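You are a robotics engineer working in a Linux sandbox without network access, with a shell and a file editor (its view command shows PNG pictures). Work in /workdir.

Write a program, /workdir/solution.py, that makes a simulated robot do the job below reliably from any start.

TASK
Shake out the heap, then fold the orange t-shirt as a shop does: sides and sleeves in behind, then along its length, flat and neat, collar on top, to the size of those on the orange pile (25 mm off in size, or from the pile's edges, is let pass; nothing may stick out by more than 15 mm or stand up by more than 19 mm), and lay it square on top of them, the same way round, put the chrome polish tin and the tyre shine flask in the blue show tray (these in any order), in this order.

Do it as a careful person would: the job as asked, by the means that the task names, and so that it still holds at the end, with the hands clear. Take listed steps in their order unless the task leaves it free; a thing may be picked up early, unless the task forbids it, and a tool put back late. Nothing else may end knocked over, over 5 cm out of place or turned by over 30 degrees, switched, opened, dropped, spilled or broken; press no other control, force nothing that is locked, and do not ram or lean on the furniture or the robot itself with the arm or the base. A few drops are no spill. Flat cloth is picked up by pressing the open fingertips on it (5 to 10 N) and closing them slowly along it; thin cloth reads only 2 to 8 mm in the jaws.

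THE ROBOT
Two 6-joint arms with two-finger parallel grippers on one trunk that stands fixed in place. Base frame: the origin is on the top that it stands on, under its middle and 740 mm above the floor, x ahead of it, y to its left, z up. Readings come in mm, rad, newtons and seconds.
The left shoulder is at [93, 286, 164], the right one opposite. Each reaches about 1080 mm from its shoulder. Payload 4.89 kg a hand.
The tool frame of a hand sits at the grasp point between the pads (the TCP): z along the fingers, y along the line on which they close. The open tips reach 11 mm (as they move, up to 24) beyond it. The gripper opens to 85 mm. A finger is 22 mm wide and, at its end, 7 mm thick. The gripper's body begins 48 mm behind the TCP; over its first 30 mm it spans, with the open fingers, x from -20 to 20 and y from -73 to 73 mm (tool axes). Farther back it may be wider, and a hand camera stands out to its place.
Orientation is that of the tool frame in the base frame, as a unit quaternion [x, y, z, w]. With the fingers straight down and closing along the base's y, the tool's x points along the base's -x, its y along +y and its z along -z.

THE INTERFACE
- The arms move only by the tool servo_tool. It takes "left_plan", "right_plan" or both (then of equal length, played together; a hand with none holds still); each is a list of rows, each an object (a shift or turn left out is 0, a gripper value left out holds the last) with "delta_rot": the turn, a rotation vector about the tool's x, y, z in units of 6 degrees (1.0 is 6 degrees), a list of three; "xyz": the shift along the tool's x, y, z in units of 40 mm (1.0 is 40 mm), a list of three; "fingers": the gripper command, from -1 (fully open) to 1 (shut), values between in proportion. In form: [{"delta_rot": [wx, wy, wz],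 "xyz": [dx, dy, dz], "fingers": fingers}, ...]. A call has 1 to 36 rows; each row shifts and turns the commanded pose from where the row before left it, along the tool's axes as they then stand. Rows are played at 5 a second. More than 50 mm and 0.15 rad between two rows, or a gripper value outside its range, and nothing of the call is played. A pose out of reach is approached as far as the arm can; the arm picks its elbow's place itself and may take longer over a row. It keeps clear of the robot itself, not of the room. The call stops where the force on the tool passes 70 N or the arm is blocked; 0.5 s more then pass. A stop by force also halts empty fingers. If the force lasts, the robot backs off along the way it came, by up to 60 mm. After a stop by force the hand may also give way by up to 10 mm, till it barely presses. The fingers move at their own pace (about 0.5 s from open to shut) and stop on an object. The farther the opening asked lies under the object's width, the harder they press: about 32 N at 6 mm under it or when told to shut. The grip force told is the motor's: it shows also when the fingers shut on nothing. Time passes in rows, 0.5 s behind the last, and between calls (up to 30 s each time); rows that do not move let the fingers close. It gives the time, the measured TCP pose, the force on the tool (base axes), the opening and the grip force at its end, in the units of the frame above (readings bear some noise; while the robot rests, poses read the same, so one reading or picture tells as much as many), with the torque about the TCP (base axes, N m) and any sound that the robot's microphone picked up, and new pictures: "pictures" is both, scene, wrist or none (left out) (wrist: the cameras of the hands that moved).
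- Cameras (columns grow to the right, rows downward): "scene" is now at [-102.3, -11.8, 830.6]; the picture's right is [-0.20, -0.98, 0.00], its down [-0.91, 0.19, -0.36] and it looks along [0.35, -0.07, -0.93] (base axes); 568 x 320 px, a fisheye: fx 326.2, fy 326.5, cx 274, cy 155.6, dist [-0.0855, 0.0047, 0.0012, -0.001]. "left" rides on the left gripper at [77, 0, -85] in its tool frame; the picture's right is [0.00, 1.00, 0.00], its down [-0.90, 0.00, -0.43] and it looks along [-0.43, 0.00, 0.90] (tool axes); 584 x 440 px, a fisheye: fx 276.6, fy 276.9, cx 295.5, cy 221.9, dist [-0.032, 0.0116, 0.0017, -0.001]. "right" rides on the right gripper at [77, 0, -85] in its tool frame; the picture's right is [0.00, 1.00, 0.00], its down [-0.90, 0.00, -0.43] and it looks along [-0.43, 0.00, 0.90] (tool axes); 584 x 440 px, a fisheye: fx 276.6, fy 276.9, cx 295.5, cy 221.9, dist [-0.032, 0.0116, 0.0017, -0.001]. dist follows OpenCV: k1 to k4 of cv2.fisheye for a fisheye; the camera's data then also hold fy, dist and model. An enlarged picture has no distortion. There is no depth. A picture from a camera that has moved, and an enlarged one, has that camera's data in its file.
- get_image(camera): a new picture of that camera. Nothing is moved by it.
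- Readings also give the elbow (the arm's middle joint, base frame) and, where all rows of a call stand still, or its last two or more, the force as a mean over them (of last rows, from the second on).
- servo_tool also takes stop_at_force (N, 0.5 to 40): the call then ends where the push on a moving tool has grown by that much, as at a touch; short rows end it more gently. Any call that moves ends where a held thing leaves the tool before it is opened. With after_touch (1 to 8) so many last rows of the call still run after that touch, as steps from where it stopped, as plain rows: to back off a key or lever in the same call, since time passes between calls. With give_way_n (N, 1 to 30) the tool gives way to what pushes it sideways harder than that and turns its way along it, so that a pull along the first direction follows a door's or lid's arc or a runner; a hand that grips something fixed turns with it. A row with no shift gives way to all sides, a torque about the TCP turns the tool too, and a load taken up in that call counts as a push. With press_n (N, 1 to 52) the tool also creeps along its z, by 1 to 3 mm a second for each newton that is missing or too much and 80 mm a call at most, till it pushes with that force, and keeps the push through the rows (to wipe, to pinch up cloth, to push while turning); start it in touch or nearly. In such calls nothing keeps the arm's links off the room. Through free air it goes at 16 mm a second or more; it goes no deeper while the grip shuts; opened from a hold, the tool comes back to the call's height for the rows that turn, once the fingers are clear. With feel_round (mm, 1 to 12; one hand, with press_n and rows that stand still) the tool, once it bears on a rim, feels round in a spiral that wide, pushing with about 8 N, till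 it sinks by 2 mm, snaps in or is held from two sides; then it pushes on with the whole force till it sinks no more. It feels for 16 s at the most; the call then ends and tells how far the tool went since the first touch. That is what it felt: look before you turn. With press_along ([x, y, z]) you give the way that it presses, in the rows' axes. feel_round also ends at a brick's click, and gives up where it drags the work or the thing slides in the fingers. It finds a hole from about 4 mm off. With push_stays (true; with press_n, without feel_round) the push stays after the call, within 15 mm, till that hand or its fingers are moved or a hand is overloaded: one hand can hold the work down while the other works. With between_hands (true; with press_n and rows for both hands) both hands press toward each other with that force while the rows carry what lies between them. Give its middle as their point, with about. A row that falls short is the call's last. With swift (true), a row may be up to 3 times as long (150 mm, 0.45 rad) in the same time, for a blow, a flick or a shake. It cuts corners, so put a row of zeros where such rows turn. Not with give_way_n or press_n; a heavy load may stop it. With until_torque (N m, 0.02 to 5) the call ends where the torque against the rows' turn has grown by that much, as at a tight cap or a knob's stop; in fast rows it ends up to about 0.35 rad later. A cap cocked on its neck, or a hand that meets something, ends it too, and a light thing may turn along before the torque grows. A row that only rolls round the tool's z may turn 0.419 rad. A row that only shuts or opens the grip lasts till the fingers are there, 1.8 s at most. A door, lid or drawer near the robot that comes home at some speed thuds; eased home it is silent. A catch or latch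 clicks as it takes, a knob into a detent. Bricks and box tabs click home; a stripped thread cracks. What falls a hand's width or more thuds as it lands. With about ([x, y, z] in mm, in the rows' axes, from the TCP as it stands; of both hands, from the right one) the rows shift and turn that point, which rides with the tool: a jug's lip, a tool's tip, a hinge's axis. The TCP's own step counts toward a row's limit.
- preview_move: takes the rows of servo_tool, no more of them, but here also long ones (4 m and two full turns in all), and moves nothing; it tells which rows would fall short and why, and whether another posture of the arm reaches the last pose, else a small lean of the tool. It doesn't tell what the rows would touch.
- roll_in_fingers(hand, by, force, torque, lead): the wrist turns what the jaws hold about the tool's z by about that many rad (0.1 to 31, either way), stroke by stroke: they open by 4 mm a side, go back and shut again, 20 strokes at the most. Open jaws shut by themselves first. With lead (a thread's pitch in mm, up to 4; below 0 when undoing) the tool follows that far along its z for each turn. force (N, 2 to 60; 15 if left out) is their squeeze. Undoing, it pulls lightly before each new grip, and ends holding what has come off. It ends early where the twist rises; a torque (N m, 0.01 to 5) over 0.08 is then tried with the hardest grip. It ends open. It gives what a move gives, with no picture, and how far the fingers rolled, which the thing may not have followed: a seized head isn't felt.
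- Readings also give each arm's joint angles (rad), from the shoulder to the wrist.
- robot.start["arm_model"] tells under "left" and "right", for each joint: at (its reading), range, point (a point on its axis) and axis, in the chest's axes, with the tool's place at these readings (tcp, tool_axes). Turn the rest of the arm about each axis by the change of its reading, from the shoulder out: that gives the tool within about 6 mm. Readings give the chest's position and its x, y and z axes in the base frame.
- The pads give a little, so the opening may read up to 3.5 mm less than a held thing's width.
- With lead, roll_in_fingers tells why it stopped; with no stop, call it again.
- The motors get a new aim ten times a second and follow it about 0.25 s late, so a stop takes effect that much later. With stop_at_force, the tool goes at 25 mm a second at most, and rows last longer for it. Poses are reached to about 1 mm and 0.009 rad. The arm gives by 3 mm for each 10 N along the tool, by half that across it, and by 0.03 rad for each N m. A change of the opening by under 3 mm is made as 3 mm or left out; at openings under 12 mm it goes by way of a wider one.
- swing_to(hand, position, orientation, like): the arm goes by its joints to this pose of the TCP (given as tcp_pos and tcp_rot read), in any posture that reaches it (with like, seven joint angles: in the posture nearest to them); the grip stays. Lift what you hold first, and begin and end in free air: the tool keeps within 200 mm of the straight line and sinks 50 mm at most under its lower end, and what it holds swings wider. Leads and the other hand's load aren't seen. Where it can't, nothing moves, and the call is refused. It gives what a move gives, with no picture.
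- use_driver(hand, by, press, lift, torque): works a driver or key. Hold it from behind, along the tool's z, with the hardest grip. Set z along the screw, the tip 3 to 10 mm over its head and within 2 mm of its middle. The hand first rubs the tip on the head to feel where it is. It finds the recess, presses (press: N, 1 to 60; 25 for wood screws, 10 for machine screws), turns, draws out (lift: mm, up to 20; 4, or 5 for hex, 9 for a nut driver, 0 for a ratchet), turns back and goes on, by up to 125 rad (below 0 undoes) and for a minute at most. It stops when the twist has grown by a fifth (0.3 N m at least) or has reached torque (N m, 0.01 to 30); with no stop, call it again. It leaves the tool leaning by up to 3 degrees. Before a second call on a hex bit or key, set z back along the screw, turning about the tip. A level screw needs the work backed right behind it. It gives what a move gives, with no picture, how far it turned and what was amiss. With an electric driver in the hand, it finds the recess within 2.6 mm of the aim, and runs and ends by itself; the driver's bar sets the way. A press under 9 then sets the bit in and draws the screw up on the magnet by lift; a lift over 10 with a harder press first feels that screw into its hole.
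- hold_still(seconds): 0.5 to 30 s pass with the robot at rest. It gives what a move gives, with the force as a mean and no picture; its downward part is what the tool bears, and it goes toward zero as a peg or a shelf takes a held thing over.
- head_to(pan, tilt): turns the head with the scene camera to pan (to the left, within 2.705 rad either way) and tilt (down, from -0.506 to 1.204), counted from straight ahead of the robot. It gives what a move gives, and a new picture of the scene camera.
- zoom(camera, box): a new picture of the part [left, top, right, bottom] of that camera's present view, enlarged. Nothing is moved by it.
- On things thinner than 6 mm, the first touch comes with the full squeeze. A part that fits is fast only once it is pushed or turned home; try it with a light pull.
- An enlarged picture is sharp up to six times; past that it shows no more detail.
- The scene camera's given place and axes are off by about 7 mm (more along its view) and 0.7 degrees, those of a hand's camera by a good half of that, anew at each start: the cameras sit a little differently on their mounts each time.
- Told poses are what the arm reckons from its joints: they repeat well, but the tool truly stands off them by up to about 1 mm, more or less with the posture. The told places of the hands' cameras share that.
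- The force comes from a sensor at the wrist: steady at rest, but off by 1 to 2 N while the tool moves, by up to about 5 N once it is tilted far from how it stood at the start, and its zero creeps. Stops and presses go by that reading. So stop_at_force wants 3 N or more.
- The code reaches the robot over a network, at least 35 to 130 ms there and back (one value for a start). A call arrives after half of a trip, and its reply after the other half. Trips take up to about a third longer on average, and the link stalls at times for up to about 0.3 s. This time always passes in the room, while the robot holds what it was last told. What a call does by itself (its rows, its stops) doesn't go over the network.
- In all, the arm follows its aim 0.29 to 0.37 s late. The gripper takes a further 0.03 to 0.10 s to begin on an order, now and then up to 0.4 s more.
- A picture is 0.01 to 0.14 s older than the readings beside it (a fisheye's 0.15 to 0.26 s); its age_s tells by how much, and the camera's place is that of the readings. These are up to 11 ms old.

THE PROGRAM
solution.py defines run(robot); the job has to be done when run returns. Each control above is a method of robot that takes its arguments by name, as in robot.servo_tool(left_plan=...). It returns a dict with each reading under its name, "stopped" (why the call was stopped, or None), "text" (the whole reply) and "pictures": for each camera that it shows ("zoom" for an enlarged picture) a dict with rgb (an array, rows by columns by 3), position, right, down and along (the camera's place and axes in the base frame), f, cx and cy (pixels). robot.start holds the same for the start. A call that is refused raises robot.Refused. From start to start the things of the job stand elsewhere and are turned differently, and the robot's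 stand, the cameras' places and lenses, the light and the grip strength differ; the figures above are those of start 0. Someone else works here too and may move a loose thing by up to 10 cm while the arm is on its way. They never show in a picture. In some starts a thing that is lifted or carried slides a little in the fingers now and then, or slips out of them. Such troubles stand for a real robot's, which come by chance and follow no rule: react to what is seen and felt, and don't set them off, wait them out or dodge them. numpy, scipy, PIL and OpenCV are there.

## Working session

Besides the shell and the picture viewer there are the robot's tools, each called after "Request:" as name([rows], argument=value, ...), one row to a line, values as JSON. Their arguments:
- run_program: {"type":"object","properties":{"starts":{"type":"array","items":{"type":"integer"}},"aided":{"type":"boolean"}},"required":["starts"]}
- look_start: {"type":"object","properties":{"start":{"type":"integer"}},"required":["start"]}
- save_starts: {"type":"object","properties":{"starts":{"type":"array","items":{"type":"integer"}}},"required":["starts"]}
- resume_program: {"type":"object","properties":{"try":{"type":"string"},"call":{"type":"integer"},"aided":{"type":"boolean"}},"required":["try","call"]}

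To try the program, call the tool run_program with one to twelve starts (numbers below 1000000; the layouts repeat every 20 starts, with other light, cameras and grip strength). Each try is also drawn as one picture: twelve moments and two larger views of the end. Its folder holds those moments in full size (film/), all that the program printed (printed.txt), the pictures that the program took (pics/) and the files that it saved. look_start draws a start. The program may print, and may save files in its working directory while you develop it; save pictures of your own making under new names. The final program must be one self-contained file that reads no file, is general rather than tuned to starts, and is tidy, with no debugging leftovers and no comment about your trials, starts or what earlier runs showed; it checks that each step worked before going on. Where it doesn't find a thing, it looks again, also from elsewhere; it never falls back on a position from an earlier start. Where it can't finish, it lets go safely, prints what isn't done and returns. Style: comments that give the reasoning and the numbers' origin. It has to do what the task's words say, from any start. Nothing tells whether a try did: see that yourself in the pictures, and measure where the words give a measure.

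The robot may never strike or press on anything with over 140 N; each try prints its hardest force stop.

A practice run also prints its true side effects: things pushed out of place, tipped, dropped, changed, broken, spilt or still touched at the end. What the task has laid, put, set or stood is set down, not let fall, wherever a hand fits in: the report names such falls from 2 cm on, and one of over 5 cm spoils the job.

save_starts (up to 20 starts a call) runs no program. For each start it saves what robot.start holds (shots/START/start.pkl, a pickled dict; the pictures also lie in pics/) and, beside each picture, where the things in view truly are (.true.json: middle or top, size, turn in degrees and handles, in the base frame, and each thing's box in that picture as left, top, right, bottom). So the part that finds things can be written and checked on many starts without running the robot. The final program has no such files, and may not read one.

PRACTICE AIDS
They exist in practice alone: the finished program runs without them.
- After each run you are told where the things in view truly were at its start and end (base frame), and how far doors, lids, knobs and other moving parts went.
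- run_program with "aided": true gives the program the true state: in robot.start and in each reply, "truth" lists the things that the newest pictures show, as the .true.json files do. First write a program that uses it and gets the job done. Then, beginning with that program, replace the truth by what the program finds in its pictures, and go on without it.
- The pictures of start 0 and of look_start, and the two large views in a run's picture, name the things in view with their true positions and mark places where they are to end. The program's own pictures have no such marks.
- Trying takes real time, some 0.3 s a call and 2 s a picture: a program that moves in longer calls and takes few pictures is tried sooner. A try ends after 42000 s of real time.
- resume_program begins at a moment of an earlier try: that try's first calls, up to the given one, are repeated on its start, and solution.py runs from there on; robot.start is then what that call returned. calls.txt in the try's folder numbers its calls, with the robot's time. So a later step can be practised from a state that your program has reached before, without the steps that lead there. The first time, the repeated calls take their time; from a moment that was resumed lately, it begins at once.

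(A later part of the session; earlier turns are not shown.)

View /workdir/w/t.png

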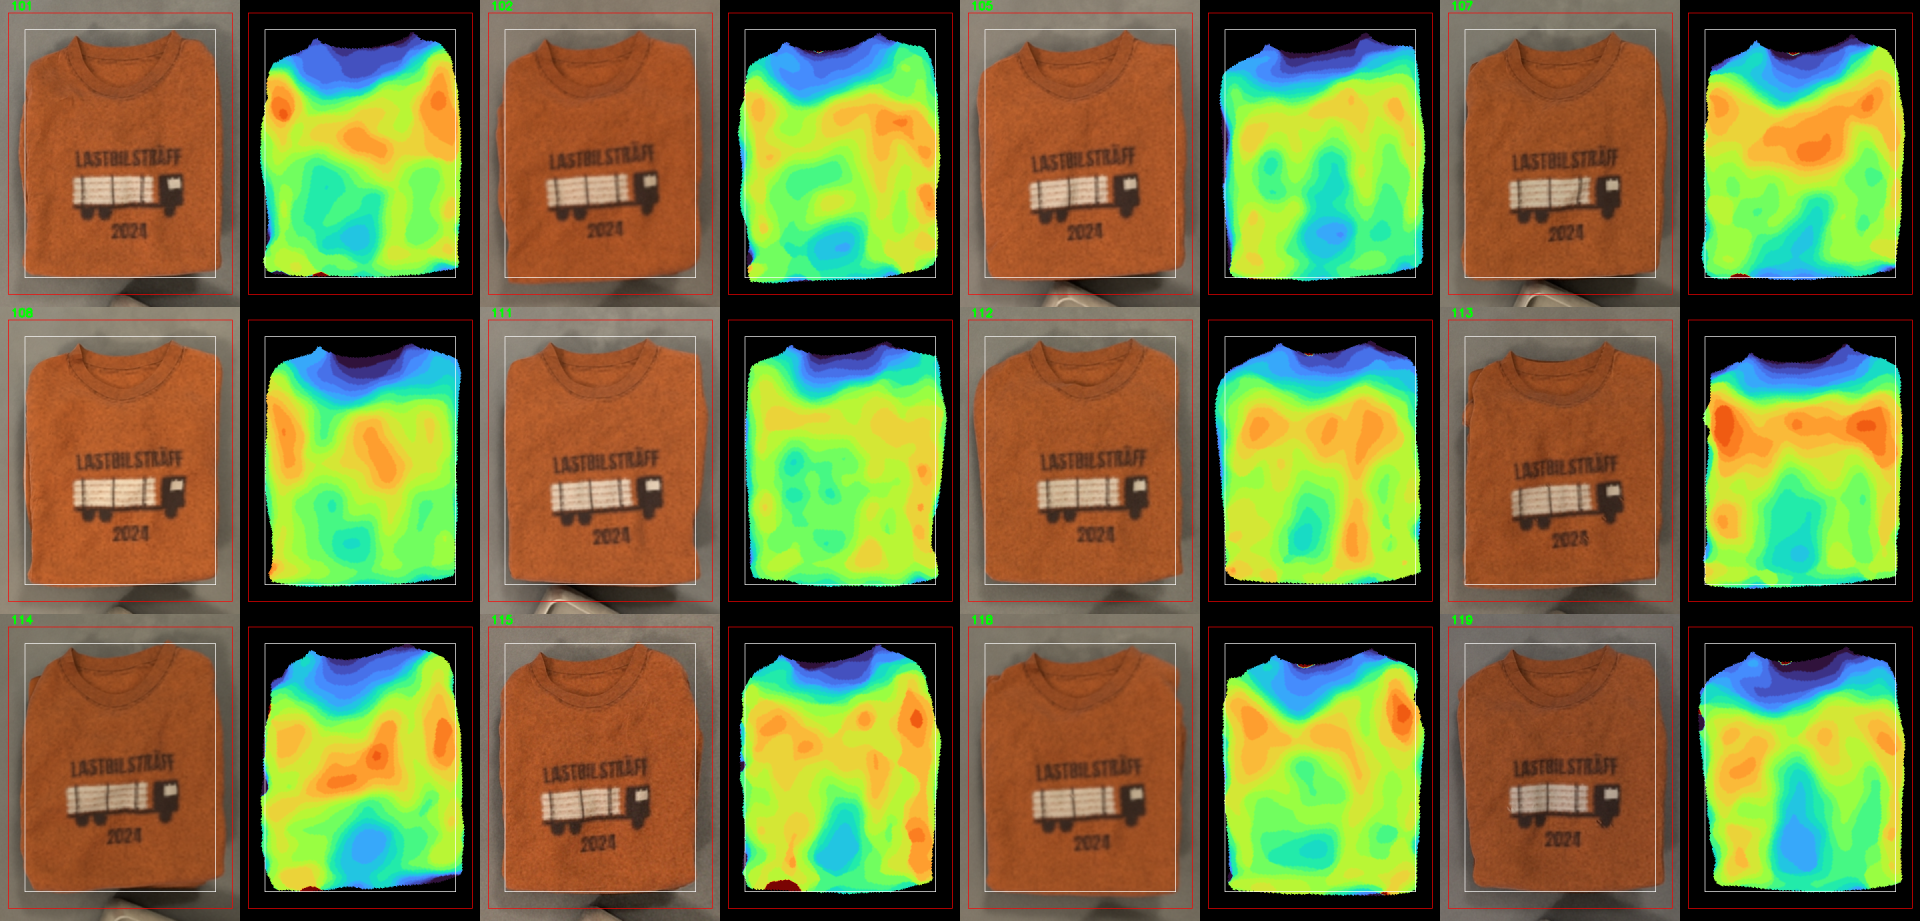

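```bash
cd /workdir && wc -l w/p1.py w/p2.py w/p3.py && cat w/p3.py
```

```text
  258 w/p1.py
  339 w/p2.py
  742 w/p3.py
 1339 total


# ----------------------------------------------------------------------------------------- grips

ACROSS_SHIRT = {L: -90 * DEG, R: 90 * DEG}  # yaws that close the jaws along u, with the cameras turned outward
SIDES = {L: 1, R: -1}  # the left hand takes the far side of a folded shirt
STRIP_THICKNESS, PACKET_THICKNESS = 5.5, 8.7  # of 4 and of 8 sheets under a fingertip


def lengthwise(hand, box):
    """The yaw that closes the jaws along a box, with the camera turned outward."""
    return angle_of(box.across) - np.pi * (hand == L)


def pinch(hand, at, yaw, gap, level=0):
    """The poses, from open to shut, that gather a ridge of cloth between the fingertips."""
    lean = Pose.of(vec(*at, 0), within_reach(hand, Pose(at, level, yaw), gap)[1]).lean
    if norm(lean) > 0.5 * DEG:
        # Both tips must bear on the cloth, so a hand that has to lean closes across its lean.
        outward = angle_of(at - FOOT[hand])
        yaw, lean = outward, unit(lean) * (norm(lean) + 3 * DEG)
        at = at + unit(lean) * FINGER_WIDTH / 2 * min(1, norm(lean) / 0.3)
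    # Two sheets lie 3.4 high, and 2 deeper makes the 7 N that the pinch wants.
    return [resting(hand, Pose(at, 0, yaw, lean, gap * share), level + 1.4) for share in (1, 0.7, 0.4, 0, 0)]


def room_to_lean(v):
    """How far the right hand at v may lean to the left; beyond v = -50 its wrist meets the left upper arm."""
    return np.clip((-50 - v) / WRIST_BACK, 0, 30 * DEG)


def scoop(hand, edge, inward, yaw, thickness, inset):
    """The poses that take a folded edge with all its layers.

    The inner fingertip pins the cloth at `inset` while the outer one sweeps the edge along the bench to it.
    """
    pin, poses = edge + inset * inward, []
    # Leaning by more than 27 degrees, the wrist would come down to the height of the flask.
    most_lean = min(27 * DEG, room_to_lean(pin[1]) if hand == R and inward[1] < 0 else np.inf)
    for gap in np.linspace(inset + 14, thickness, 5):
        span = gap + FINGER
        lean = min(np.arcsin(thickness / span), most_lean)
        pose = Pose(pin - span / 2 * np.cos(lean) * inward, 0, yaw, lean * inward, gap)
        poses.append(resting(hand, pose, thickness - span * np.sin(lean) - 1.5))
    return poses + [poses[-1].but(gap=0)]


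# ------------------------------------------------------------------------------------------- job

VIEW = [146, 0, 446, 300]  # the part of a hand's picture that the fingers leave free
CAMERA_BEHIND = 77
# From the first the left camera sees the bench's whole width; the others are for a second look.
OVERVIEWS = [Pose(at, 620, 0) for at in ((460, -130), (420, -180), (420, -80))]
PARKED = Pose((60, -480), 390, 45 * DEG)  # here the right arm is out of those views
ASIDE = Pose((760, 280), 450, -60 * DEG)  # and here the left one is out of the right one's way

# Between the grips on a sleeve and the opposite hem corner, and on a shoulder and the corner below, just short of taut.
DIAGONAL_SPAN, SIDE_SPAN = 735, 615
SHOULDER_PULL = 12  # the far fold bulges in its middle, so its end is drawn out by that much
FOLD_WIDTH = PILE_WIDTH + 5  # the fold's loop uses up some cloth
HEM_INSET = 48  # deep enough to catch all four hems where they lie staggered
HEM_TRAVEL = 260  # of the hem's grips; with the strip drawn back first, this leaves PACKET_LENGTH
FOLD_INSET = 40  # the packet's fold is gripped that deep,
FOLD_ROLL = 22  # which rolls it over, and so makes the shirt about half of that longer
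PACKET_LENGTH = PILE_LENGTH - FOLD_ROLL
CARRY_X = 108  # the fold is gripped 35 from each side, where the fingers get all eight sheets
DRAG = 25  # the collar lands that much too far, so that the shirt is drawn flat as it is laid down
# How far the right fingertips reach, and the swing at which that wrist meets the left upper arm.
CARRY_REACH, MOST_SWING = 980, 24 * DEG
# Where the shirt is patted, from the pile's middle: over the sleeves, and where the side folds turn round the end fold.
PATS = [(side * x, y) for side in (-1, 1) for x, y in ((80, 36), (60, -6), (75, -31), (105, -112), (120, -85))]
MOST_FOLDS, MOST_ACTIONS = 3, 24  # a fold without mishap takes 7 or 8 actions


def above(point):
    """A hand's pose from which a folded shirt at that point fills the part of its picture that is used."""
    return Pose(point + vec(CAMERA_BEHIND - 60, 0), 440, 0)


class Job:
    def __init__(self, robot):
        self.robot, self.arms = robot, Arms(robot)
        self.shift = np.zeros(3)  # corrects the left camera's place
        self.pile_is_drawn = self.lies_diagonally = False
        self.shakes = 0

    # ---- looking

    def picture(self, hand):
        self.robot.hold_still(seconds=0.5)  # a picture is up to 0.26 s old
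        zoom = self.robot.zoom(camera=hand, box=VIEW)["pictures"]["zoom"]
        return Picture(zoom, self.shift * (hand == L))

    def withdraw(self, left):
        """Lifts both hands, parks the right one and brings the left one to a pose."""
        now = {hand: self.arms.pose(hand) for hand in (L, R)}
        ways = {hand: [pose.but(z=max(pose.z, 190), gap=OPEN)] for hand, pose in now.items()}
        ways[L] += [left.but(z=min(left.z, max(now[L].z, 390))), left]
        ways[R] += [PARKED.but(at=(250, -480), z=340)] * int(norm(now[R].at - PARKED.at) > 250) + [PARKED]
        self.arms.move(ways, 140)

    def look_from(self, pose):
        self.withdraw(pose)
        return self.picture(L)

    def survey(self):
        for view in OVERVIEWS:
            try:
                self.survey_from(view)
                # The pile's wavy top averages 4 under its full height. That reveals the error in the
                # camera's height, which would scale all it sees by up to 3 %.
                relief = self.relief()
                self.shift[2] -= np.median(relief.heights[relief.inner]) + 4
                return self.survey_from(view)
            except Trouble as trouble:
                print("Looking again, since", trouble)
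        raise Trouble("the things on the bench can't be made out")

    def survey_from(self, view):
        """Finds the bench's edges, the pile, and the things by the robot."""
        ahead = self.look_from(view)
        # Turned half round about itself, the camera errs the opposite way, which reveals its error.
        self.arms.move({L: [view.but(at=view.at - vec(2 * CAMERA_BEHIND, 0), yaw=-180 * DEG)]}, 140)
        behind = self.picture(L)
        behind.position[:2] -= 2 * self.shift[:2]
        a, b = (np.float32(np.log(Map(p, 10, (180 + m, -480 + m), (680 - m, 60 - m), 1).blue))
                for p, m in ((ahead, 25), (behind, 0)))
        error = (vec(*cv2.minMaxLoc(cv2.matchTemplate(b, a, cv2.TM_CCOEFF_NORMED))[3], 25) - 25) / 2
        self.shift += error
        ahead.position += error
        behind.position -= error

        self.right_edge, self.left_edge = bench_edges(Map(ahead, 0, (200, -600), (900, 450)))
        chart = Map(behind, BOARD_TOP, (0, self.right_edge + 8), (400, 60))
        trays, boards = chart.blobs(chart.is_blue(), 5000), chart.blobs(chart.is_wood(), 3000)
        chart = Map(ahead, PILE_TOP, (400, self.right_edge), (1100, self.left_edge))
        orange = chart.blobs(chart.is_orange(), 3e4)
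        if not (trays and boards and orange):
            raise Trouble("the tray, the board or the pile is not in view")
        self.things_end = max(blob.outline[:, 0].max() for blob in trays + boards)
        self.tray, self.board = trays[0].box, Box.around(np.vstack([blob.outline for blob in boards]))
        flask = find_flask(behind, self.board.middle)
        self.flask_end = flask.corners()[:, 0].max() if flask else self.things_end
        self.home = self.pile = self.find_pile(max(orange, key=lambda blob: blob.middle[0]).middle)

    def relief(self):
        return Relief([self.look_from(above(self.pile.middle + vec(0, side))) for side in (-65, 65)], self.pile.middle)

    @property
    def lane(self):
        """u of the middle of the free lane between the things by the robot and the pile."""
        return (self.things_end + self.pile.corners()[:, 0].min()) / 2

    def find_pile(self, near, top=PILE_TOP, beside=None):
        """The pile seen from right above, where none of its sides show. `beside` is a box to ignore."""
        for aside in ((0, 0), (0, 0), (20, 30), (20, -30)):
            chart = Map(self.look_from(above(near + aside)), top, near - 300, near + 300)
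            mask = chart.is_orange() & ~(chart.hidden_by(beside, PILE_TOP) if beside else np.False_)
            for blob in chart.blobs(mask, 5e4)[:1]:
                box, _ = as_folded(blob, max(blob.box.axis, blob.box.across, -blob.box.across, key=lambda d: d[1]))
                if max(norm(box.middle - near), abs(box.width - PILE_WIDTH), abs(box.length - PILE_LENGTH)) < 45:
                    # The collar's points blur away by some 6 mm.
                    return Box(box.point(0, 3), box.axis, PILE_WIDTH, PILE_LENGTH)
                near = box.middle
        raise Trouble("the pile can't be made out")

    def shirt_from(self, pose, z):
        chart = Map(self.look_from(pose), z, (90, self.right_edge + 2), (940, self.left_edge - 2))
        mask = chart.is_orange() & ~chart.hidden_by(self.pile, PILE_TOP + 2 * FOLDED_THICKNESS)
        return next(iter(chart.blobs(mask, 1.5e4, 9)), None)

    def find_shirt(self):
        """The shirt as far as it lies on the bench; None if it doesn't."""
        for view in OVERVIEWS:
            shirt = self.shirt_from(view, 8)
            if shirt and shirt.fill > 0.8 and shirt.box.width > 240 and shirt.box.length < 470:
                # A packet is some 35 mm high, so its outline is true only from right above.
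                shirt = self.shirt_from(above(shirt.middle), 18)
            if shirt:
                return shirt
        return None

    # ---- taking hold of cloth and letting go

    def take(self, grips, force=7, least=1.2):
        """Comes down with open fingers, corrects the height by the force felt, and closes.

        `least` is the opening that shows a sound grip.
        """
        arms = self.arms
        ways = {}
        for hand, (first, *_) in grips.items():
            now = arms.pose(hand)
            halfway = now.towards(first, 0.6).but(z=max(0.6 * now.z, 200), gap=first.gap)
            ways[hand] = [halfway, first.but(z=first.z + 120), first.but(z=first.z + 55)]
        arms.move(ways, [140, 140, 70])
        free = {hand: arms.push(hand) for hand in grips}
        arms.move({hand: [poses[0].but(z=poses[0].z + 15), poses[0]] for hand, poses in grips.items()}, [45, 20])
        closing = {}
        for hand, poses in grips.items():
            # The arm gives 0.3 mm for each N.
            rise = np.clip(0.3 * (arms.push(hand) - free[hand] - force), -2.5, 12)
            offset = arms.pose(hand).z - poses[0].z + rise
            closing[hand] = [pose.but(z=pose.z + offset) for pose in poses]
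        arms.move(closing)
        for hand in grips:
            if not least <= arms.gap(hand) < 20:
                raise Trouble(f"the {hand} hand has no proper hold of the cloth")

    def lay(self, ways, opening, step=48):
        """Follows the ways, then goes through each hand's opening poses and lifts clear."""
        count = len(ways[L])
        ways = {hand: ways[hand] + poses + [poses[-1].but(z=poses[-1].z + 45)] for hand, poses in opening.items()}
        self.arms.move(ways, list(np.broadcast_to(step, count)) + [48] * (len(ways[L]) - count))

    def lay_pinched(self, ways, step=48, gap=40, rises=(1, 2, 4)):
        """Follows the ways and opens on the spot, in three rows, which is as long as the fingers take."""
        opening = {hand: [way[-1].but(z=way[-1].z + rise, gap=gap) for rise in rises] for hand, way in ways.items()}
        self.lay(ways, opening, step)

    def slide_shirt(self, ways):
        """Follows the ways with shut fingers pressed on the cloth, which holds to them better than to the bench."""
        arms = self.arms
        ways = {hand: [resting(hand, pose.but(gap=0), 11) for pose in way] for hand, way in ways.items()}
        arms.move({hand: [way[0].but(z=z) for z in (200, 70, way[0].z)] for hand, way in ways.items()}, [140, 100, 30])
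        arms.move({hand: [arms.pose(hand)] * 3 for hand in ways}, press_n=8)
        sunk = {hand: way[0].z - arms.pose(hand).z for hand, way in ways.items()}
        arms.move({hand: [pose.but(z=pose.z - sunk[hand]) for pose in way[1:]] for hand, way in ways.items()},
                  30, press_n=8)
        arms.move({hand: [arms.pose(hand).but(z=z) for z in (25, 70)] for hand in ways})

    def put_down(self):
        """After a mishap: lays whatever cloth is still held into the lane, and opens both hands."""
        arms = self.arms
        now = {hand: arms.pose(hand) for hand in (L, R)}
        held = {hand: pose for hand, pose in now.items() if arms.holds(hand) and arms.gap(hand) < 20}
        if any(pose.z > 60 for pose in held.values()):
            # Both hands shift alike, so that they don't pull against each other; a free one makes way.
            middle = np.mean([pose.at for pose in held.values()], 0)
            shift = vec(self.lane, self.right_edge + 400 + 150 * sum(SIDES[hand] for hand in held)) - middle
            ways = {hand: [now[hand].but(z=max(now[hand].z, 300)), away] for hand, away in ((L, ASIDE), (R, PARKED))}
            for hand, pose in held.items():
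                # Cloth that hangs among the things by the robot is lifted clear of them.
                top = 780 if middle[0] < self.things_end else max(pose.z, 300)
                ways[hand] = [pose.but(z=top)] * 2 + [pose.but(at=pose.at + shift, z=z) for z in (top, 45)]
            try:
                arms.move(ways, 80)
            except Trouble as trouble:
                print("Letting go here, since", trouble)
        arms.move({hand: [arms.pose(hand).but(gap=max(arms.gap(hand), 60))] * 2 for hand in (L, R)})

    def attempt(self, action, *arguments):
        """Runs an action and gives its result; after a mishap the hands let go and it gives None."""
        try:
            return action(*arguments)
        except Trouble as trouble:
            print("Looking again, since", trouble)
            return self.put_down()

    # ---- from the heap to the flat shirt

    def heap_grip(self, shirt):
        """The left hand's pinch at the most outlying tip that it can get at."""
        rim = shirt.outline
        free = (self.pile.outside(rim) > 50) & (norm(rim - FOOT[L]) > 160) & (rim[:, 0] > self.things_end + 30)
        merit = norm(rim - shirt.middle)
        # Taken by the same diagonal again, a twisted shirt stays twisted, so the corner that was laid out
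        # to the left is preferred. Each fourth time it isn't, so that the attempts don't run in circles.
        if self.lies_diagonally and self.shakes % 4:
            merit = rim[:, 1] - self.right_edge
< truncated lines 276-475 >
...     return Pose(box.point(side * (PILE_WIDTH / 2 + 10 + distance), offset), z, angle_of(box.across), lean, OPEN)

        arms.move({L: [fingers(0, 25, 220), fingers(0, 25, 70)]}, 120)
        stroke = [fingers(0, 25, 9)] + [fingers(share, 0, 9) for share in np.linspace(0, 1, 5)]
        arms.move({L: stroke}, 20, stop_at_force=20)  # it slides with some 3 N
        now = arms.pose(L)
        reached = min(np.linspace(0, 1, 41), key=lambda share: norm(fingers(share, 0, 9).at - now.at))
        self.pile = pile.towards(goal, reached)
        arms.move({L: [now.but(at=now.at + 25 * side * self.pile.across, z=z) for z in (now.z, 90)]}, [25, 45])

    def bring_pile_in_reach(self, packet):
        """Draws the pile closer, and turns it, till the right arm reaches both ends of its stroke over it."""
        def strain(pile):
            landing, end = (pile.point(-CARRY_X, y) - FOOT[R] for y in (pile.length / 2, FOLD_INSET - pile.length / 2))
            # The last term lets the hand lean by 20 degrees.
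            return np.maximum([norm(landing) - CARRY_REACH + 30, norm(end) - CARRY_REACH,
                               norm(landing) * (angle_of(landing) - MOST_SWING) - 60], 0).sum()

        def drawback(goal):
            rim = np.array([goal.point(-goal.width / 2, y) for y in np.linspace(-0.5, 0.5, 20) * goal.length])
            crowding = max(14 - packet.outside(rim).min(), 0)
            return strain(goal) + 10 * crowding + 0.05 * norm(goal.middle - self.pile.middle)

        self.pile = self.find_pile(self.pile.middle, beside=packet)
        if not self.pile_is_drawn and norm(self.pile.middle - self.home.middle) > 45:
            self.home = self.pile  # someone else has moved it
        for _ in range(2):
            pile, start = self.pile, angle_of(self.pile.axis)
            goals = [Box(pile.middle + travel * left_of(heading(start + turn / 2)), heading(start + turn),
                         pile.width, pile.length)
                     for travel in range(15, 260, 5) for turn in np.linspace(0, 90 * travel / 127 ** 2, 13)
                     if start + turn < 115 * DEG or turn == 0]
            goal = min(goals, key=drawback)
            if strain(pile) < strain(goal) + 30:
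                return
            self.pile_is_drawn = True
            self.slide_pile(goal)
            self.pile = self.find_pile(self.pile.middle, beside=packet)

    def return_pile(self):
        """Pushes the pile back to its place, with a look halfway, since a pushed box strays more and more."""
        for share in (0.55, 1, 1, 1):
            if not self.pile_is_drawn or abs((self.home.middle - self.pile.middle) @ self.pile.across) < 12:
                break
            self.withdraw(above(self.pile.middle))
            self.slide_pile(self.pile.towards(self.home, share))
            # Under a loose shirt it can't be made out, and is taken to be where it was pushed.
            self.pile = self.attempt(self.find_pile, self.pile.middle, PILE_TOP + 10) or self.pile
        self.pile_is_drawn = False

    def over_pile(self, hand, x, y, z, lean=0, gap=None):
        """A hand's pose in the pile's axes, its fingers leaning towards the collar by at least `lean` degrees.

        The right wrist gets only so far before it meets the left upper arm; from there on the hands lean more.
        """
        pile, normal = self.pile, left_of(heading(MOST_SWING))
        wrist_y = (FOOT[R] - pile.point(-CARRY_X - 25, 0)) @ normal / (pile.axis @ normal)
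        ahead = max(np.arcsin(np.clip((y - wrist_y) / WRIST_BACK, -0.7, 0.7)), lean * DEG)
        lean = ahead * pile.axis - SIDES[hand] * 7 * DEG * pile.across  # the second keeps the wrists apart
        return Pose(pile.point(x, y), PILE_TOP + z, lengthwise(hand, pile), lean, gap)

    def stack(self, shirt, packet):
        """Takes the packet by its fold and lays it on the pile collar first.

        Hung up and laid down the other way, it is turned over.
        """
        self.bring_pile_in_reach(packet)
        lying = Box(packet.middle, -packet.axis, packet.width, packet.length)  # with its axis like the pile's
        half = (packet.length + FOLD_ROLL) / 2
        landing, end = half + DRAG, FOLD_INSET - 6 - half  # let go, the fold's loop rounds out and takes up 6
        tail = half - end
        grips, ways, opening = {}, {}, {}
        for hand, side in SIDES.items():
            x, yaw = side * CARRY_X, lengthwise(hand, lying)
            pin = lying.point(x, packet.length / 2 - FOLD_INSET)
            edge = shirt.edge(pin, lying.axis)
            grips[hand] = scoop(hand, edge, packet.axis, yaw, PACKET_THICKNESS, norm(pin - edge))
            lifting = ((-25, 80, 0), (-70, tail - 60, 3), (-70, tail + PILE_TOP + 25, 7))
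            inward = -side * lying.across
            ways[hand] = [Pose(pin + y * lying.axis, z, yaw, lean * DEG * inward) for y, z, lean in lifting]
            # The arms follow 0.3 s late, so they wait for two rows before the fingers open.
            laying = ((landing - 30, tail + 25), (landing, tail + 15), (landing - 60, tail - 35), (end + 100, 110, 15),
                      (end + 35, 50, 20), *[(end, 16, 20)] * 3)
            ways[hand] += [self.over_pile(hand, x, *stage) for stage in laying]
            # The hands go on while they open, so that the rear fingers don't push the cloth back.
            opening[hand] = [self.over_pile(hand, x, end - gap / 2, 18, 15, gap) for gap in (20, 40, 44)]
        self.take(grips, 10, least=3.5)
        self.lay(ways, opening, [40, 48, 48, 40, 15, 35, 45, 35, 25, 25, 25])

    def inspect(self):
        return Stacked(self.relief(), self.pile)

    def pat(self, spots):
        """Presses the folds down with the open fingertips, which sets them."""
        downs = [Pose(self.pile.point(x, y), PILE_TOP + 6, angle_of(self.pile.across), gap=OPEN) for x, y in spots]
        self.withdraw(downs[0].but(z=190))
        rising = []
        for down in downs:
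            # The corners are doubled, since swift rows would cut them and drag the cloth.
            over = [down.but(z=PILE_TOP + 68)] * 2
            way = rising + over + [down.but(z=PILE_TOP + 28), down]
            self.arms.move({L: way}, [48] * len(rising) + [100, 100, 48, 25])
            rising = over
        self.arms.move({L: rising})

    def neaten(self):
        """Pats the shirt flat on the pile. Gives what is still amiss, or None."""
        spots = PATS
        for _ in range(3):
            self.attempt(self.pat, spots)
            shirt = self.inspect()
            if shirt.top < FOLDED_THICKNESS + 12:
                break
            # One of the open fingers is to come down on the hump, the other one nearer the middle.
            x, y = shirt.hump
            spots = [(x + dx, y - np.sign(y) * (OPEN + FINGER) / 2) for dx in (-15, 15)]
        print("On the pile the t-shirt measures {:.0f} x {:.0f} x {:.0f} mm.".format(*shirt.size, shirt.top))
        return shirt.fault()

    # ---- the shirt, from the heap to the pile

    def next_action(self, shirt):
        """The action that the shirt's present shape calls for, and its arguments."""
        collar = shirt.collar()
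        if collar and shirt.print_middle() is None and shirt.area > 80000:
            box, ragged = as_folded(shirt, collar[1])
            at_full_length = box.length > 570 and box.axis[1] > 0.9
            if ragged < 30 and abs(box.width - PILE_WIDTH) < 25:
                if abs(box.length - PACKET_LENGTH) < 25:
                    return (self.stack, shirt, box) if box.axis[1] < -np.cos(15 * DEG) else (self.turn_packet, box)
                if at_full_length:
                    return self.fold_hem, shirt, box
            half_folded = at_full_length and as_half_folded(shirt, *collar)
            if half_folded:
                return self.fold_side, shirt, *half_folded
        grips = collar and shirt.area > 150000 and as_flat(shirt, *collar) or shirt.fill < 0.75 and as_diagonal(shirt)
        return (self.lay_face_down, *grips) if grips else None

    def advance(self, shirt):
        """Does one action on the shirt; whatever shape isn't known is shaken out. Tells if it is now stacked."""
        action, *arguments = self.attempt(self.next_action, shirt) or (self.shake_out, self.heap_grip(shirt))
        if self.pile_is_drawn and action != self.stack:
            action, arguments = self.return_pile, []  # it stands in the lane
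        self.lies_diagonally = False
        action(*arguments)
        return action == self.stack

    def fold_onto_pile(self):
        for _ in range(MOST_ACTIONS):
            shirt = self.find_shirt()
            if shirt is None or self.attempt(self.advance, shirt):
                return
        raise Trouble("the shirt would not fold neatly")

    def fold_shirt(self):
        for folds_left in reversed(range(MOST_FOLDS)):
            try:
                self.fold_onto_pile()
                fault = self.neaten()
            finally:
                self.return_pile()
            if not fault:
                return
            print(f"The t-shirt is on the pile, but {fault}.", "It is folded anew." if folds_left else "It stays so.")
            if folds_left:
                grip = pinch(L, self.pile.point(0, 90), lengthwise(L, self.pile) + 90 * DEG, 70, PILE_TOP + 3)
                self.attempt(self.shake_out, grip)

    # ---- the tin and the flask

    def locate(self, find, near, z):
        """Moves the right camera over a thing till it is seen from right above, first from higher up if need be."""
        def seen_from(spot, height):
            now = self.arms.pose(R)
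            pose = Pose(spot + CAMERA_BEHIND * heading(PARKED.yaw), height, PARKED.yaw, gap=OPEN)
            self.arms.move({R: [now.but(z=max(now.z, 150)), pose]}, 110)
            return find(self.picture(R), spot)

        wider = [box.middle + offset for offset in ((0, 0), (110, 0), (-110, 0)) for box in (self.board, self.tray)]
        for _ in range(10):
            box = seen_from(near, z)
            while box is None and wider:
                box, near = seen_from(wider.pop(0), 330), None
            if box is None:
                break
            if near is not None and norm(box.middle - near) < 10:
                return box
            near = box.middle
        raise Trouble("it is nowhere in view")

    def carry(self, grip, goal, width, high):
        """Grips a rigid thing across `width`, takes it over the goal with the tips at `high`, and sets it down.

        Gives the place at which it was let go.
        """
        arms = self.arms
        arms.move({R: [grip.but(z=z, gap=OPEN) for z in (170, BOARD_TOP + FLASK_HEIGHT + 10)]})
        arms.move({R: [grip]}, 20, stop_at_force=5)
        if not arms.state["stopped"]:
            arms.move({R: [grip.but(gap=gap) for gap in (width + 10, width + 2, width - 5, width - 5)]})
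        if arms.holds(R) and abs(arms.gap(R) - width) < 4.5:
            try:
                arms.move({R: [grip.but(z=high), goal.but(z=high)]}, 30)
            except Trouble as trouble:
                print("Looking again, since", trouble)
            if arms.holds(R):  # wherever the hand has got to, the thing is set down by touch rather than let fall
                arms.move({R: [arms.pose(R).but(z=goal.z - 18)]}, 8, stop_at_force=4)
        arms.move({R: [arms.pose(R).but(gap=max(width + 20, arms.gap(R)))] * 3})
        return arms.pose(R).at

    def stand_up(self, flask):
        """Lays a toppled flask across the arm's way in the lane, where the wrist has room, and turns it upright."""
        # It lies lower than it is looked for, and so seems a quarter smaller.
        width = min((FLASK_WIDTH, FLASK_DEPTH), key=lambda side: abs(0.77 * side - flask.width))
        spot, to_foot = vec(self.things_end + 130, self.right_edge + 180), vec(0, -1 if flask.axis[1] > 0 else 1)
        yaw, turn = wrap(angle_of(flask.axis), np.pi), wrap(angle_of(to_foot) - angle_of(-flask.axis))
        if norm(flask.middle - spot) > 30 or abs(turn) > 5 * DEG:
            # It is taken 20 nearer its foot, since its cap may have come to rest on the tin.
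            grip = Pose(flask.point(0, -20), BOARD_TOP + 6, yaw)
            return self.carry(grip, grip.but(at=spot + 20 * to_foot, yaw=yaw + turn), width, 75)
        grip = Pose(flask.middle - 5 * to_foot, 55 - width, angle_of(to_foot), 45 * DEG * to_foot)
        return self.carry(grip, grip.but(z=FLASK_SHOULDER / 2 + 5, lean=-grip.lean), width, 75)

    def put_in_tray(self, find, width, height, end):
        """Stands a thing in one half of the tray, gripped across `width` near the top of its body."""
        self.withdraw(ASIDE)
        # The fingertips clear the rim by the body's whole height, so however far it slides, it can't catch there.
        # The grip is shallow, so that it still hasn't far to fall if it slips out.
        high, depth = TRAY_TOP + height + 1, 22
        near = self.board.middle
        for _ in range(8):
            tray = self.tray = self.locate(find_tray, self.tray.middle, 260)
            thing = self.locate(find, near, 170)
            if find is find_flask and thing.length > FLASK_WIDTH + 12:
                near = self.stand_up(thing)
                continue
            goal = tray.point(0, 38 * end)
            # The tin may stand anywhere in the tray, but the flask has to leave the other half free for it.
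            if norm(thing.middle - goal) < 20 or find is find_tin and tray.outside(thing.middle) < -20:
                return
            # In the tray the jaws close across it, and the camera stands out away from the flask.
            yaw = grip_yaw = angle_of(tray.axis)
            if find is find_flask:
                grip_yaw = wrap(angle_of(thing.across), np.pi)
                yaw = grip_yaw + wrap(yaw - grip_yaw, np.pi)
            z = BOARD_TOP * (self.board.outside(thing.middle) < 0) + height - depth
            near = self.carry(Pose(thing.middle, z, grip_yaw), Pose(goal, z, yaw), width, high)
        raise Trouble("it could not be stood in the tray")

    def put_flask_in_tray(self):
        self.put_in_tray(find_flask, FLASK_WIDTH, FLASK_SHOULDER, 1)

    def put_tin_in_tray(self):
        self.put_in_tray(find_tin, TIN_WIDTH, TIN_HEIGHT, -1)


def run(robot):
    job = Job(robot)
    steps = {"looking the bench over": job.survey,
             "folding the t-shirt onto the pile": job.fold_shirt,
             "putting the flask in the tray": job.put_flask_in_tray,
             "putting the tin in the tray": job.put_tin_in_tray}
    for done, step in enumerate(steps.values()):
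        try:
            step()
        except Trouble as trouble:
            print(f"Stopped, since {trouble}. Not done:", ", ".join(list(steps)[done:]))
            break
    try:
        job.put_down()
        job.withdraw(OVERVIEWS[0])
    except Trouble as trouble:
        print("The hands stay where they are, since", trouble)
```

```bash
cd /workdir && sed -n 274,478p w/p3.py
```

```text
        midway = angle_of(tip - FOOT[L]) + 14 * DEG  # the yaw at the middle of the wrist's range
        yaw = midway + np.clip(wrap(angle_of(inward) - midway), -165 * DEG, 165 * DEG)
        return pinch(L, tip + 18 * inward, yaw, 70)

    def shake_out(self, grip):
        """Hangs the shirt from the left hand, shakes it, and takes its lowest corner with the right one."""
        self.shakes += 1
        self.take({L: grip}, 6)
        # Its diagonal is 777 long, so at 860 it hangs free.
        spot = vec(self.lane + 15, self.right_edge + 250)
        high = Pose(spot, 860, ACROSS_SHIRT[L], 60 * DEG * unit(spot - FOOT[L]))
        low = high.but(z=770)
        foot, line = vec(self.lane - 45, self.right_edge + 130), heading(77 * DEG)
        left = [self.arms.pose(L).but(z=180), high.but(z=580, lean=(0, 0)), high] + [low, low, high, high] * 2
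        left += [Pose(foot, z, high.yaw) for z in (830, 765)]
        # Lowered at 45 degrees, the cloth is laid down from its lowest corner on without being dragged.
        left += [Pose(foot + s * line, 765 - s, high.yaw) for s in (120, 260, 450)]
        looking = Pose(foot + 20 * line, 240, angle_of(line))
        waiting = looking.but(at=foot - vec(260, 40), z=330)
        right = [PARKED] * (len(left) - 3) + [waiting, waiting.towards(looking, 0.3), looking]
        self.arms.move({L: left, R: right}, [100, 100, 100] + [120] * 8 + [100, 70, 70, 70, 70])
        if not self.arms.holds(L):
            raise Trouble("the shirt has slipped from the left hand")

        chart = Map(self.picture(R), 5, (foot[0] - 150, self.right_edge + 2), foot + vec(190, 280))
        tails = chart.blobs(chart.is_orange(), 1500, 9)
        if not tails:
            raise Trouble("the shirt's lowest corner is not in view")
        corner = tails[0].extreme(-line)
        # A corner that has touched down late hung higher than the diagonal is long. Stretched, the cloth
        # would be torn from the fingers; it is laid down instead, to be hung from that corner next.
        if (corner - foot) @ line > 40:
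            raise Trouble("the shirt didn't hang from a corner")
        self.take({R: pinch(R, corner + 18 * tails[0].inward(corner), angle_of(line), 60)})
        self.lay_diagonal()

    def lay_diagonal(self):
        """Held by a sleeve and the opposite hem corner, the other sleeve hangs lowest and is laid out flat."""
        lane, edge = self.lane, self.right_edge
        # It is stretched out short of the lane, as far left as the arms allow, and lowered at about 45 degrees.
        hang, onward = vec(max(lane - 420, 115), min(edge + 418, -62)), heading(-70 * DEG)
        stages = [  # the right hand's place and height; from it to the left hand: angle, share of the span
            (self.arms.pose(R).at, 260, 75, 0.75), ((lane - 255, edge + 180), 540, 47, 0.9), (hang, 520, 20, 1),
            (hang - 20 * onward, 450, 20, 1), (hang + 220 * onward, 210, 20, 1),
            ((lane - 150, edge + 110), 110, 33, 0.65), ((lane - 110, edge + 50), 12, 43, 0.46)]
        right = [Pose(at, z, 35 * DEG) for at, z, _, _ in stages]
        left = [Pose(at + DIAGONAL_SPAN * share * heading(degrees * DEG), z, -145 * DEG)
                for at, z, degrees, share in stages]
        left[0], left[-1] = left[0].but(z=420, yaw=-110 * DEG), left[-1].but(z=22)
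        self.lay_pinched({L: left, R: right}, [80, 80, 80, 55, 55, 55, 55])
        self.lies_diagonally = True

    def far_fold_site(self):
        """Where the far fold is to lie: its hem end and its direction."""
        def drawback(site):
            hem, axis = site
            across = right_of(axis)
            fold = hem + np.linspace((0, 0), 630 * axis + SHOULDER_PULL * across, 64)
            near_sleeve = hem + np.linspace(LENGTH * axis - 219 * across, 490 * axis - 495 * across, 15)
            # It keeps 25 from the pile and from the things, and off the left arm's foot, 88 in radius.
            clashes = (25 - self.pile.outside(fold).min(),
                       self.things_end + 25 - (hem - (FOLD_X + HALF_WIDTH) * across)[0],
                       88 - norm(near_sleeve - FOOT[L]).min())
            overhang = self.right_edge + 38 - hem[1] + max((FOLD_X + HALF_WIDTH) * across[1], 0)
            # The further out, the less of the near sleeve comes to lie on the tray.
            return 10 * np.maximum(clashes, 0).sum() + abs(overhang) + 300 * abs(axis[0]) - 0.2 * hem[0]

        # The right hand reaches out to u = 730 at the hem.
        return min(((vec(u, self.right_edge + dv), heading(degrees * DEG)) for u in range(560, 731, 10)
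                    for dv in range(-60, 61, 10) for degrees in range(84, 99, 2)), key=drawback)

    def lay_face_down(self, shoulder, corner, shoulder_axis):
        """Hangs the shirt from one side and lays it down away from the robot, which turns it over.

        The left hand holds it on the fold line, so that sleeve hangs in by itself and comes to lie on top.
        The right hand holds the hem corner, and folds it in by going out and back at the end.
        """
        self.take({L: pinch(L, shoulder, angle_of(-shoulder_axis), 45), R: pinch(R, corner, ACROSS_SHIRT[R], 45)})
        hem, axis = self.far_fold_site()
        across = right_of(axis)
        # The lower sleeve hangs 120 below the body. It touches down first, further in, and so lies outward.
        back = max(-590, 110 - hem[0])
        stages = [  # of the left hand and of the right one: how far beyond the fold, how high
            (-330, 470, -330, 540), (back, 530, -440, 600), (back, 510, -440, 585), (-500, 478, -410, 550),
            (-400, 398, -370, 470), (-300, 302, -277, 372), (-180, 185, -160, 258), (SHOULDER_PULL - 40, 40, 15, 100),
            (SHOULDER_PULL - 8, 16, 30, 58), (SHOULDER_PULL, 11, -16, 44), (SHOULDER_PULL, 10, -65, 14)]
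        ways = {L: [self.arms.pose(L).but(z=170)], R: [self.arms.pose(R).but(z=210)]}
        for left_x, left_z, right_x, right_z in stages:
            length = np.sqrt(SIDE_SPAN ** 2 - (left_x - right_x) ** 2 - (left_z - right_z) ** 2)
            left = hem + left_x * across + (14 + length) * axis
            # Both hands give way to the right while the left one passes its own foot.
            give = vec(0, min(FOOT[L][1] - 112 + 0.45 * max(left[0] - 370, 0) - left[1], 0))
            ways[L].append(Pose(left + give, left_z, angle_of(-axis)))
            ways[R].append(Pose(hem + right_x * across + 14 * axis + give, right_z, angle_of(axis)))
        # The slow fourth leg lets the cloth stop swinging before it touches down.
        self.lay_pinched(ways, [80, 80, 70, 12, 40, 48, 48, 48, 48, 35, 40, 35])

    # ---- folding

    def fold_side(self, shirt, fold, axis, tip, corner):
        """Turns the near side over like a page, by its sleeve's tip and its hem corner."""
        across = right_of(axis)
        # Where the sleeve's tip lies by the tray, it is taken further along its top edge.
        along_top = tip + 18 * shirt.inward(tip) + np.outer(np.arange(0, 70, 5), 0.8 * across + 0.6 * axis)
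        grips = {L: max(along_top, key=lambda at: min(self.tray.outside(at), 32)),
                 R: corner + 18 * shirt.inward(corner)}
        grips[R] += max(self.right_edge + 18 - grips[R][1], 0) * axis
        yaws = {hand: ACROSS_SHIRT[hand] + angle_of(across) for hand in grips}
        self.take({hand: pinch(hand, at, yaws[hand], 45) for hand, at in grips.items()})
        # Where the far fold took in too little, half of that is let pass, to keep the collar near the middle.
        # The hem end is made narrower, since it spreads while the packet hangs from its fold.
        widths = {L: FOLD_WIDTH + np.clip(((fold - tip) @ across - FOLD_X - HALF_SPAN - 5) / 2, -5, 15),
                  R: FOLD_WIDTH - 10}
        # The sleeve is led a little towards the collar, or its taut top edge would pull the shoulder in.
        drift, lean = {L: 8, R: 0}, {L: 50 * DEG, R: 25 * DEG}
        ways = {}
        for hand, at in grips.items():
            radius = (fold - at) @ across - widths[hand]
            # The arc is flatter than a circle, so that it doesn't lift the body.
            ways[hand] = [Pose(at + (1 - np.cos(share * np.pi)) * (radius * across + drift[hand] * axis),
                               3 + 0.75 * radius * np.sin(share * np.pi) + 10 * share,
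                               yaws[hand], -share * lean[hand] * across) for share in np.arange(1, 7) / 6]
        self.lay_pinched(ways, gap=35, rises=(3, 6, 10))

    def fold_hem(self, shirt, strip):
        """Turns the hem end over onto the back, after drawing the strip clear of the left arm by it."""
        axis, across = strip.axis, strip.across
        edges = {hand: shirt.edge(strip.point(side * (strip.width / 2 - 42), 0), -axis) for hand, side in SIDES.items()}
        lacking = self.right_edge + 34 - min(edge[1] for edge in edges.values())
        if lacking > 0:  # the outer fingers need that much of the bench
            start = Pose(strip.point(0, strip.length / 2 - 190), 0, angle_of(-axis))
            # What hangs over the edge isn't seen, and the cloth follows the fingers late.
            travel = lacking + max(LENGTH + 15 - strip.length, 0) + 18
            self.slide_shirt({L: [start, start.but(at=start.at + travel * axis)]})
            return
        grips = {hand: scoop(hand, edge, axis, lengthwise(hand, strip), STRIP_THICKNESS, HEM_INSET)
                 for hand, edge in edges.items()}
        self.take(grips, least=2.5)
        # A slanting hem has to end up slanting the other way for the fold to be square. The far side
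        # bulges, and so is longer by 8 than it seems.
        slant = (edges[L] - edges[R]) @ axis - 8
        # Where a corner sticks out past the hem, the grips are that much shallower and have further to go.
        sticks_out = (strip.point(0, strip.length / 2) - (edges[L] + edges[R]) / 2) @ axis - LENGTH - 14
        travel = HEM_TRAVEL + 1.5 * np.clip(sticks_out, -10, 10)
        back = room_to_lean(edges[R][1] + travel + slant) / DEG
        # How far towards the collar, how high, the lean that way, the lean that keeps the wrists apart,
        # how far it is over, the opening. The hands wait a moment for the strip to stop sliding.
        stages = [(-50, 60, 15, 0, 0, None), *[(-235, 165, -15, 0, 0, None)] * 3, (-110, 205, -5, 0, 0.2, None),
                  (90, 195, -back / 2, 4, 0.7, None), (travel - 55, 125, -back, 6, 1, None),
                  (travel, 35, -back, 7, 1, None)]
        # Opened, they go on, so that the rear fingers stroke the hem flat while the front ones pass over the collar.
        opening = [(travel + y, z, lean, 7, 1, gap) for y, z, lean, gap in (
            (0, 30, -back / 2, None), (10, 26, -back / 6, 35), (22, 27, 4, 55), (26, 27, 8, 55),
            (HEM_INSET + 35, 25, 10, 55))]
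        self.lay(*({hand: [held.but(at=held.at + (y - SIDES[hand] * over * slant) * axis, z=z, gap=gap,
                                    lean=(lean * axis - SIDES[hand] * apart * across) * DEG)
                           for y, z, lean, apart, over, gap in part]
                    for hand, (*_, held) in grips.items()} for part in (stages, opening)))

    def turn_packet(self, packet):
        """Turns its collar to the right, so that turning it over brings the collar to the left, like the pile's.

        The hands go round each other, which they can do for a good quarter of a turn at a time.
        """
        whole = wrap(-90 * DEG - angle_of(packet.axis) + 30 * DEG) - 30 * DEG
        turn = whole / 2 if whole < -110 * DEG else min(whole, 90 * DEG)
        # Its corners sweep a circle of 225 about its centre of weight; they may overhang the bench for a moment.
        pivot, circle = packet.point(0, -8), 225 * heading(np.arange(0, 2, 0.05)).T
        sites = [vec(self.things_end + 228, self.right_edge + dv) for dv in range(245, 155, -5)]
        site = next((site for site in sites if self.pile.outside(site + circle).min() > 5), sites[-1])
        # In the end it leaves all the room it can to the pile, and to the right hand's camera by the flask.
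        end = vec(max(self.things_end + 165, self.flask_end + 222), self.right_edge + 205)
        turns = np.linspace(0, turn + np.sign(turn) * 3 * DEG, 7)  # the cloth lags by that much
        stages = [(pivot, 0)] + [(site, t) for t in turns] + [(end, turns[-1])] * int(turn == whole)
        ways = {L: [], R: []}
        for centre, turned in stages:
            line = 50 * DEG - turn / 2 + turned  # from the right hand to the left one; their feet stand at 45
            for hand, side in SIDES.items():
                outward = side * heading(line)
                ways[hand].append(Pose(centre + 85 * outward, 0, line - np.pi * (hand == L), -10 * DEG * outward))
        self.slide_shirt(ways)

    # ---- onto the pile

    def slide_pile(self, goal):
        """Moves the pile in one stroke of the open fingers against a long side."""
        arms, pile = self.arms, self.pile
        shift = goal.middle - pile.middle
        side = -np.sign(shift @ pile.across)
        # Pushed off its middle by c, a sliding box turns by c / 127^2 for each mm; 127 is its mean radius.
        offset = np.clip(side * 127 ** 2 * pile.turn_to(goal) / norm(shift), -115, 115)

        def fingers(share, distance, z):
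            box = pile.towards(goal, share)
            # From the robot's side the hand leans, so that only its tips touch, below what lies on top.
            lean = 20 * DEG * box.across * (side < 0)
            return Pose(box.point(side * (PILE_WIDTH / 2 + 10 + distance), offset), z, angle_of(box.across), lean, OPEN)

        arms.move({L: [fingers(0, 25, 220), fingers(0, 25, 70)]}, 120)
        stroke = [fingers(0, 25, 9)] + [fingers(share, 0, 9) for share in np.linspace(0, 1, 5)]
        arms.move({L: stroke}, 20, stop_at_force=20)  # it slides with some 3 N
        now = arms.pose(L)
        reached = min(np.linspace(0, 1, 41), key=lambda share: norm(fingers(share, 0, 9).at - now.at))
        self.pile = pile.towards(goal, reached)
        arms.move({L: [now.but(at=now.at + 25 * side * self.pile.across, z=z) for z in (now.z, 90)]}, [25, 45])
```

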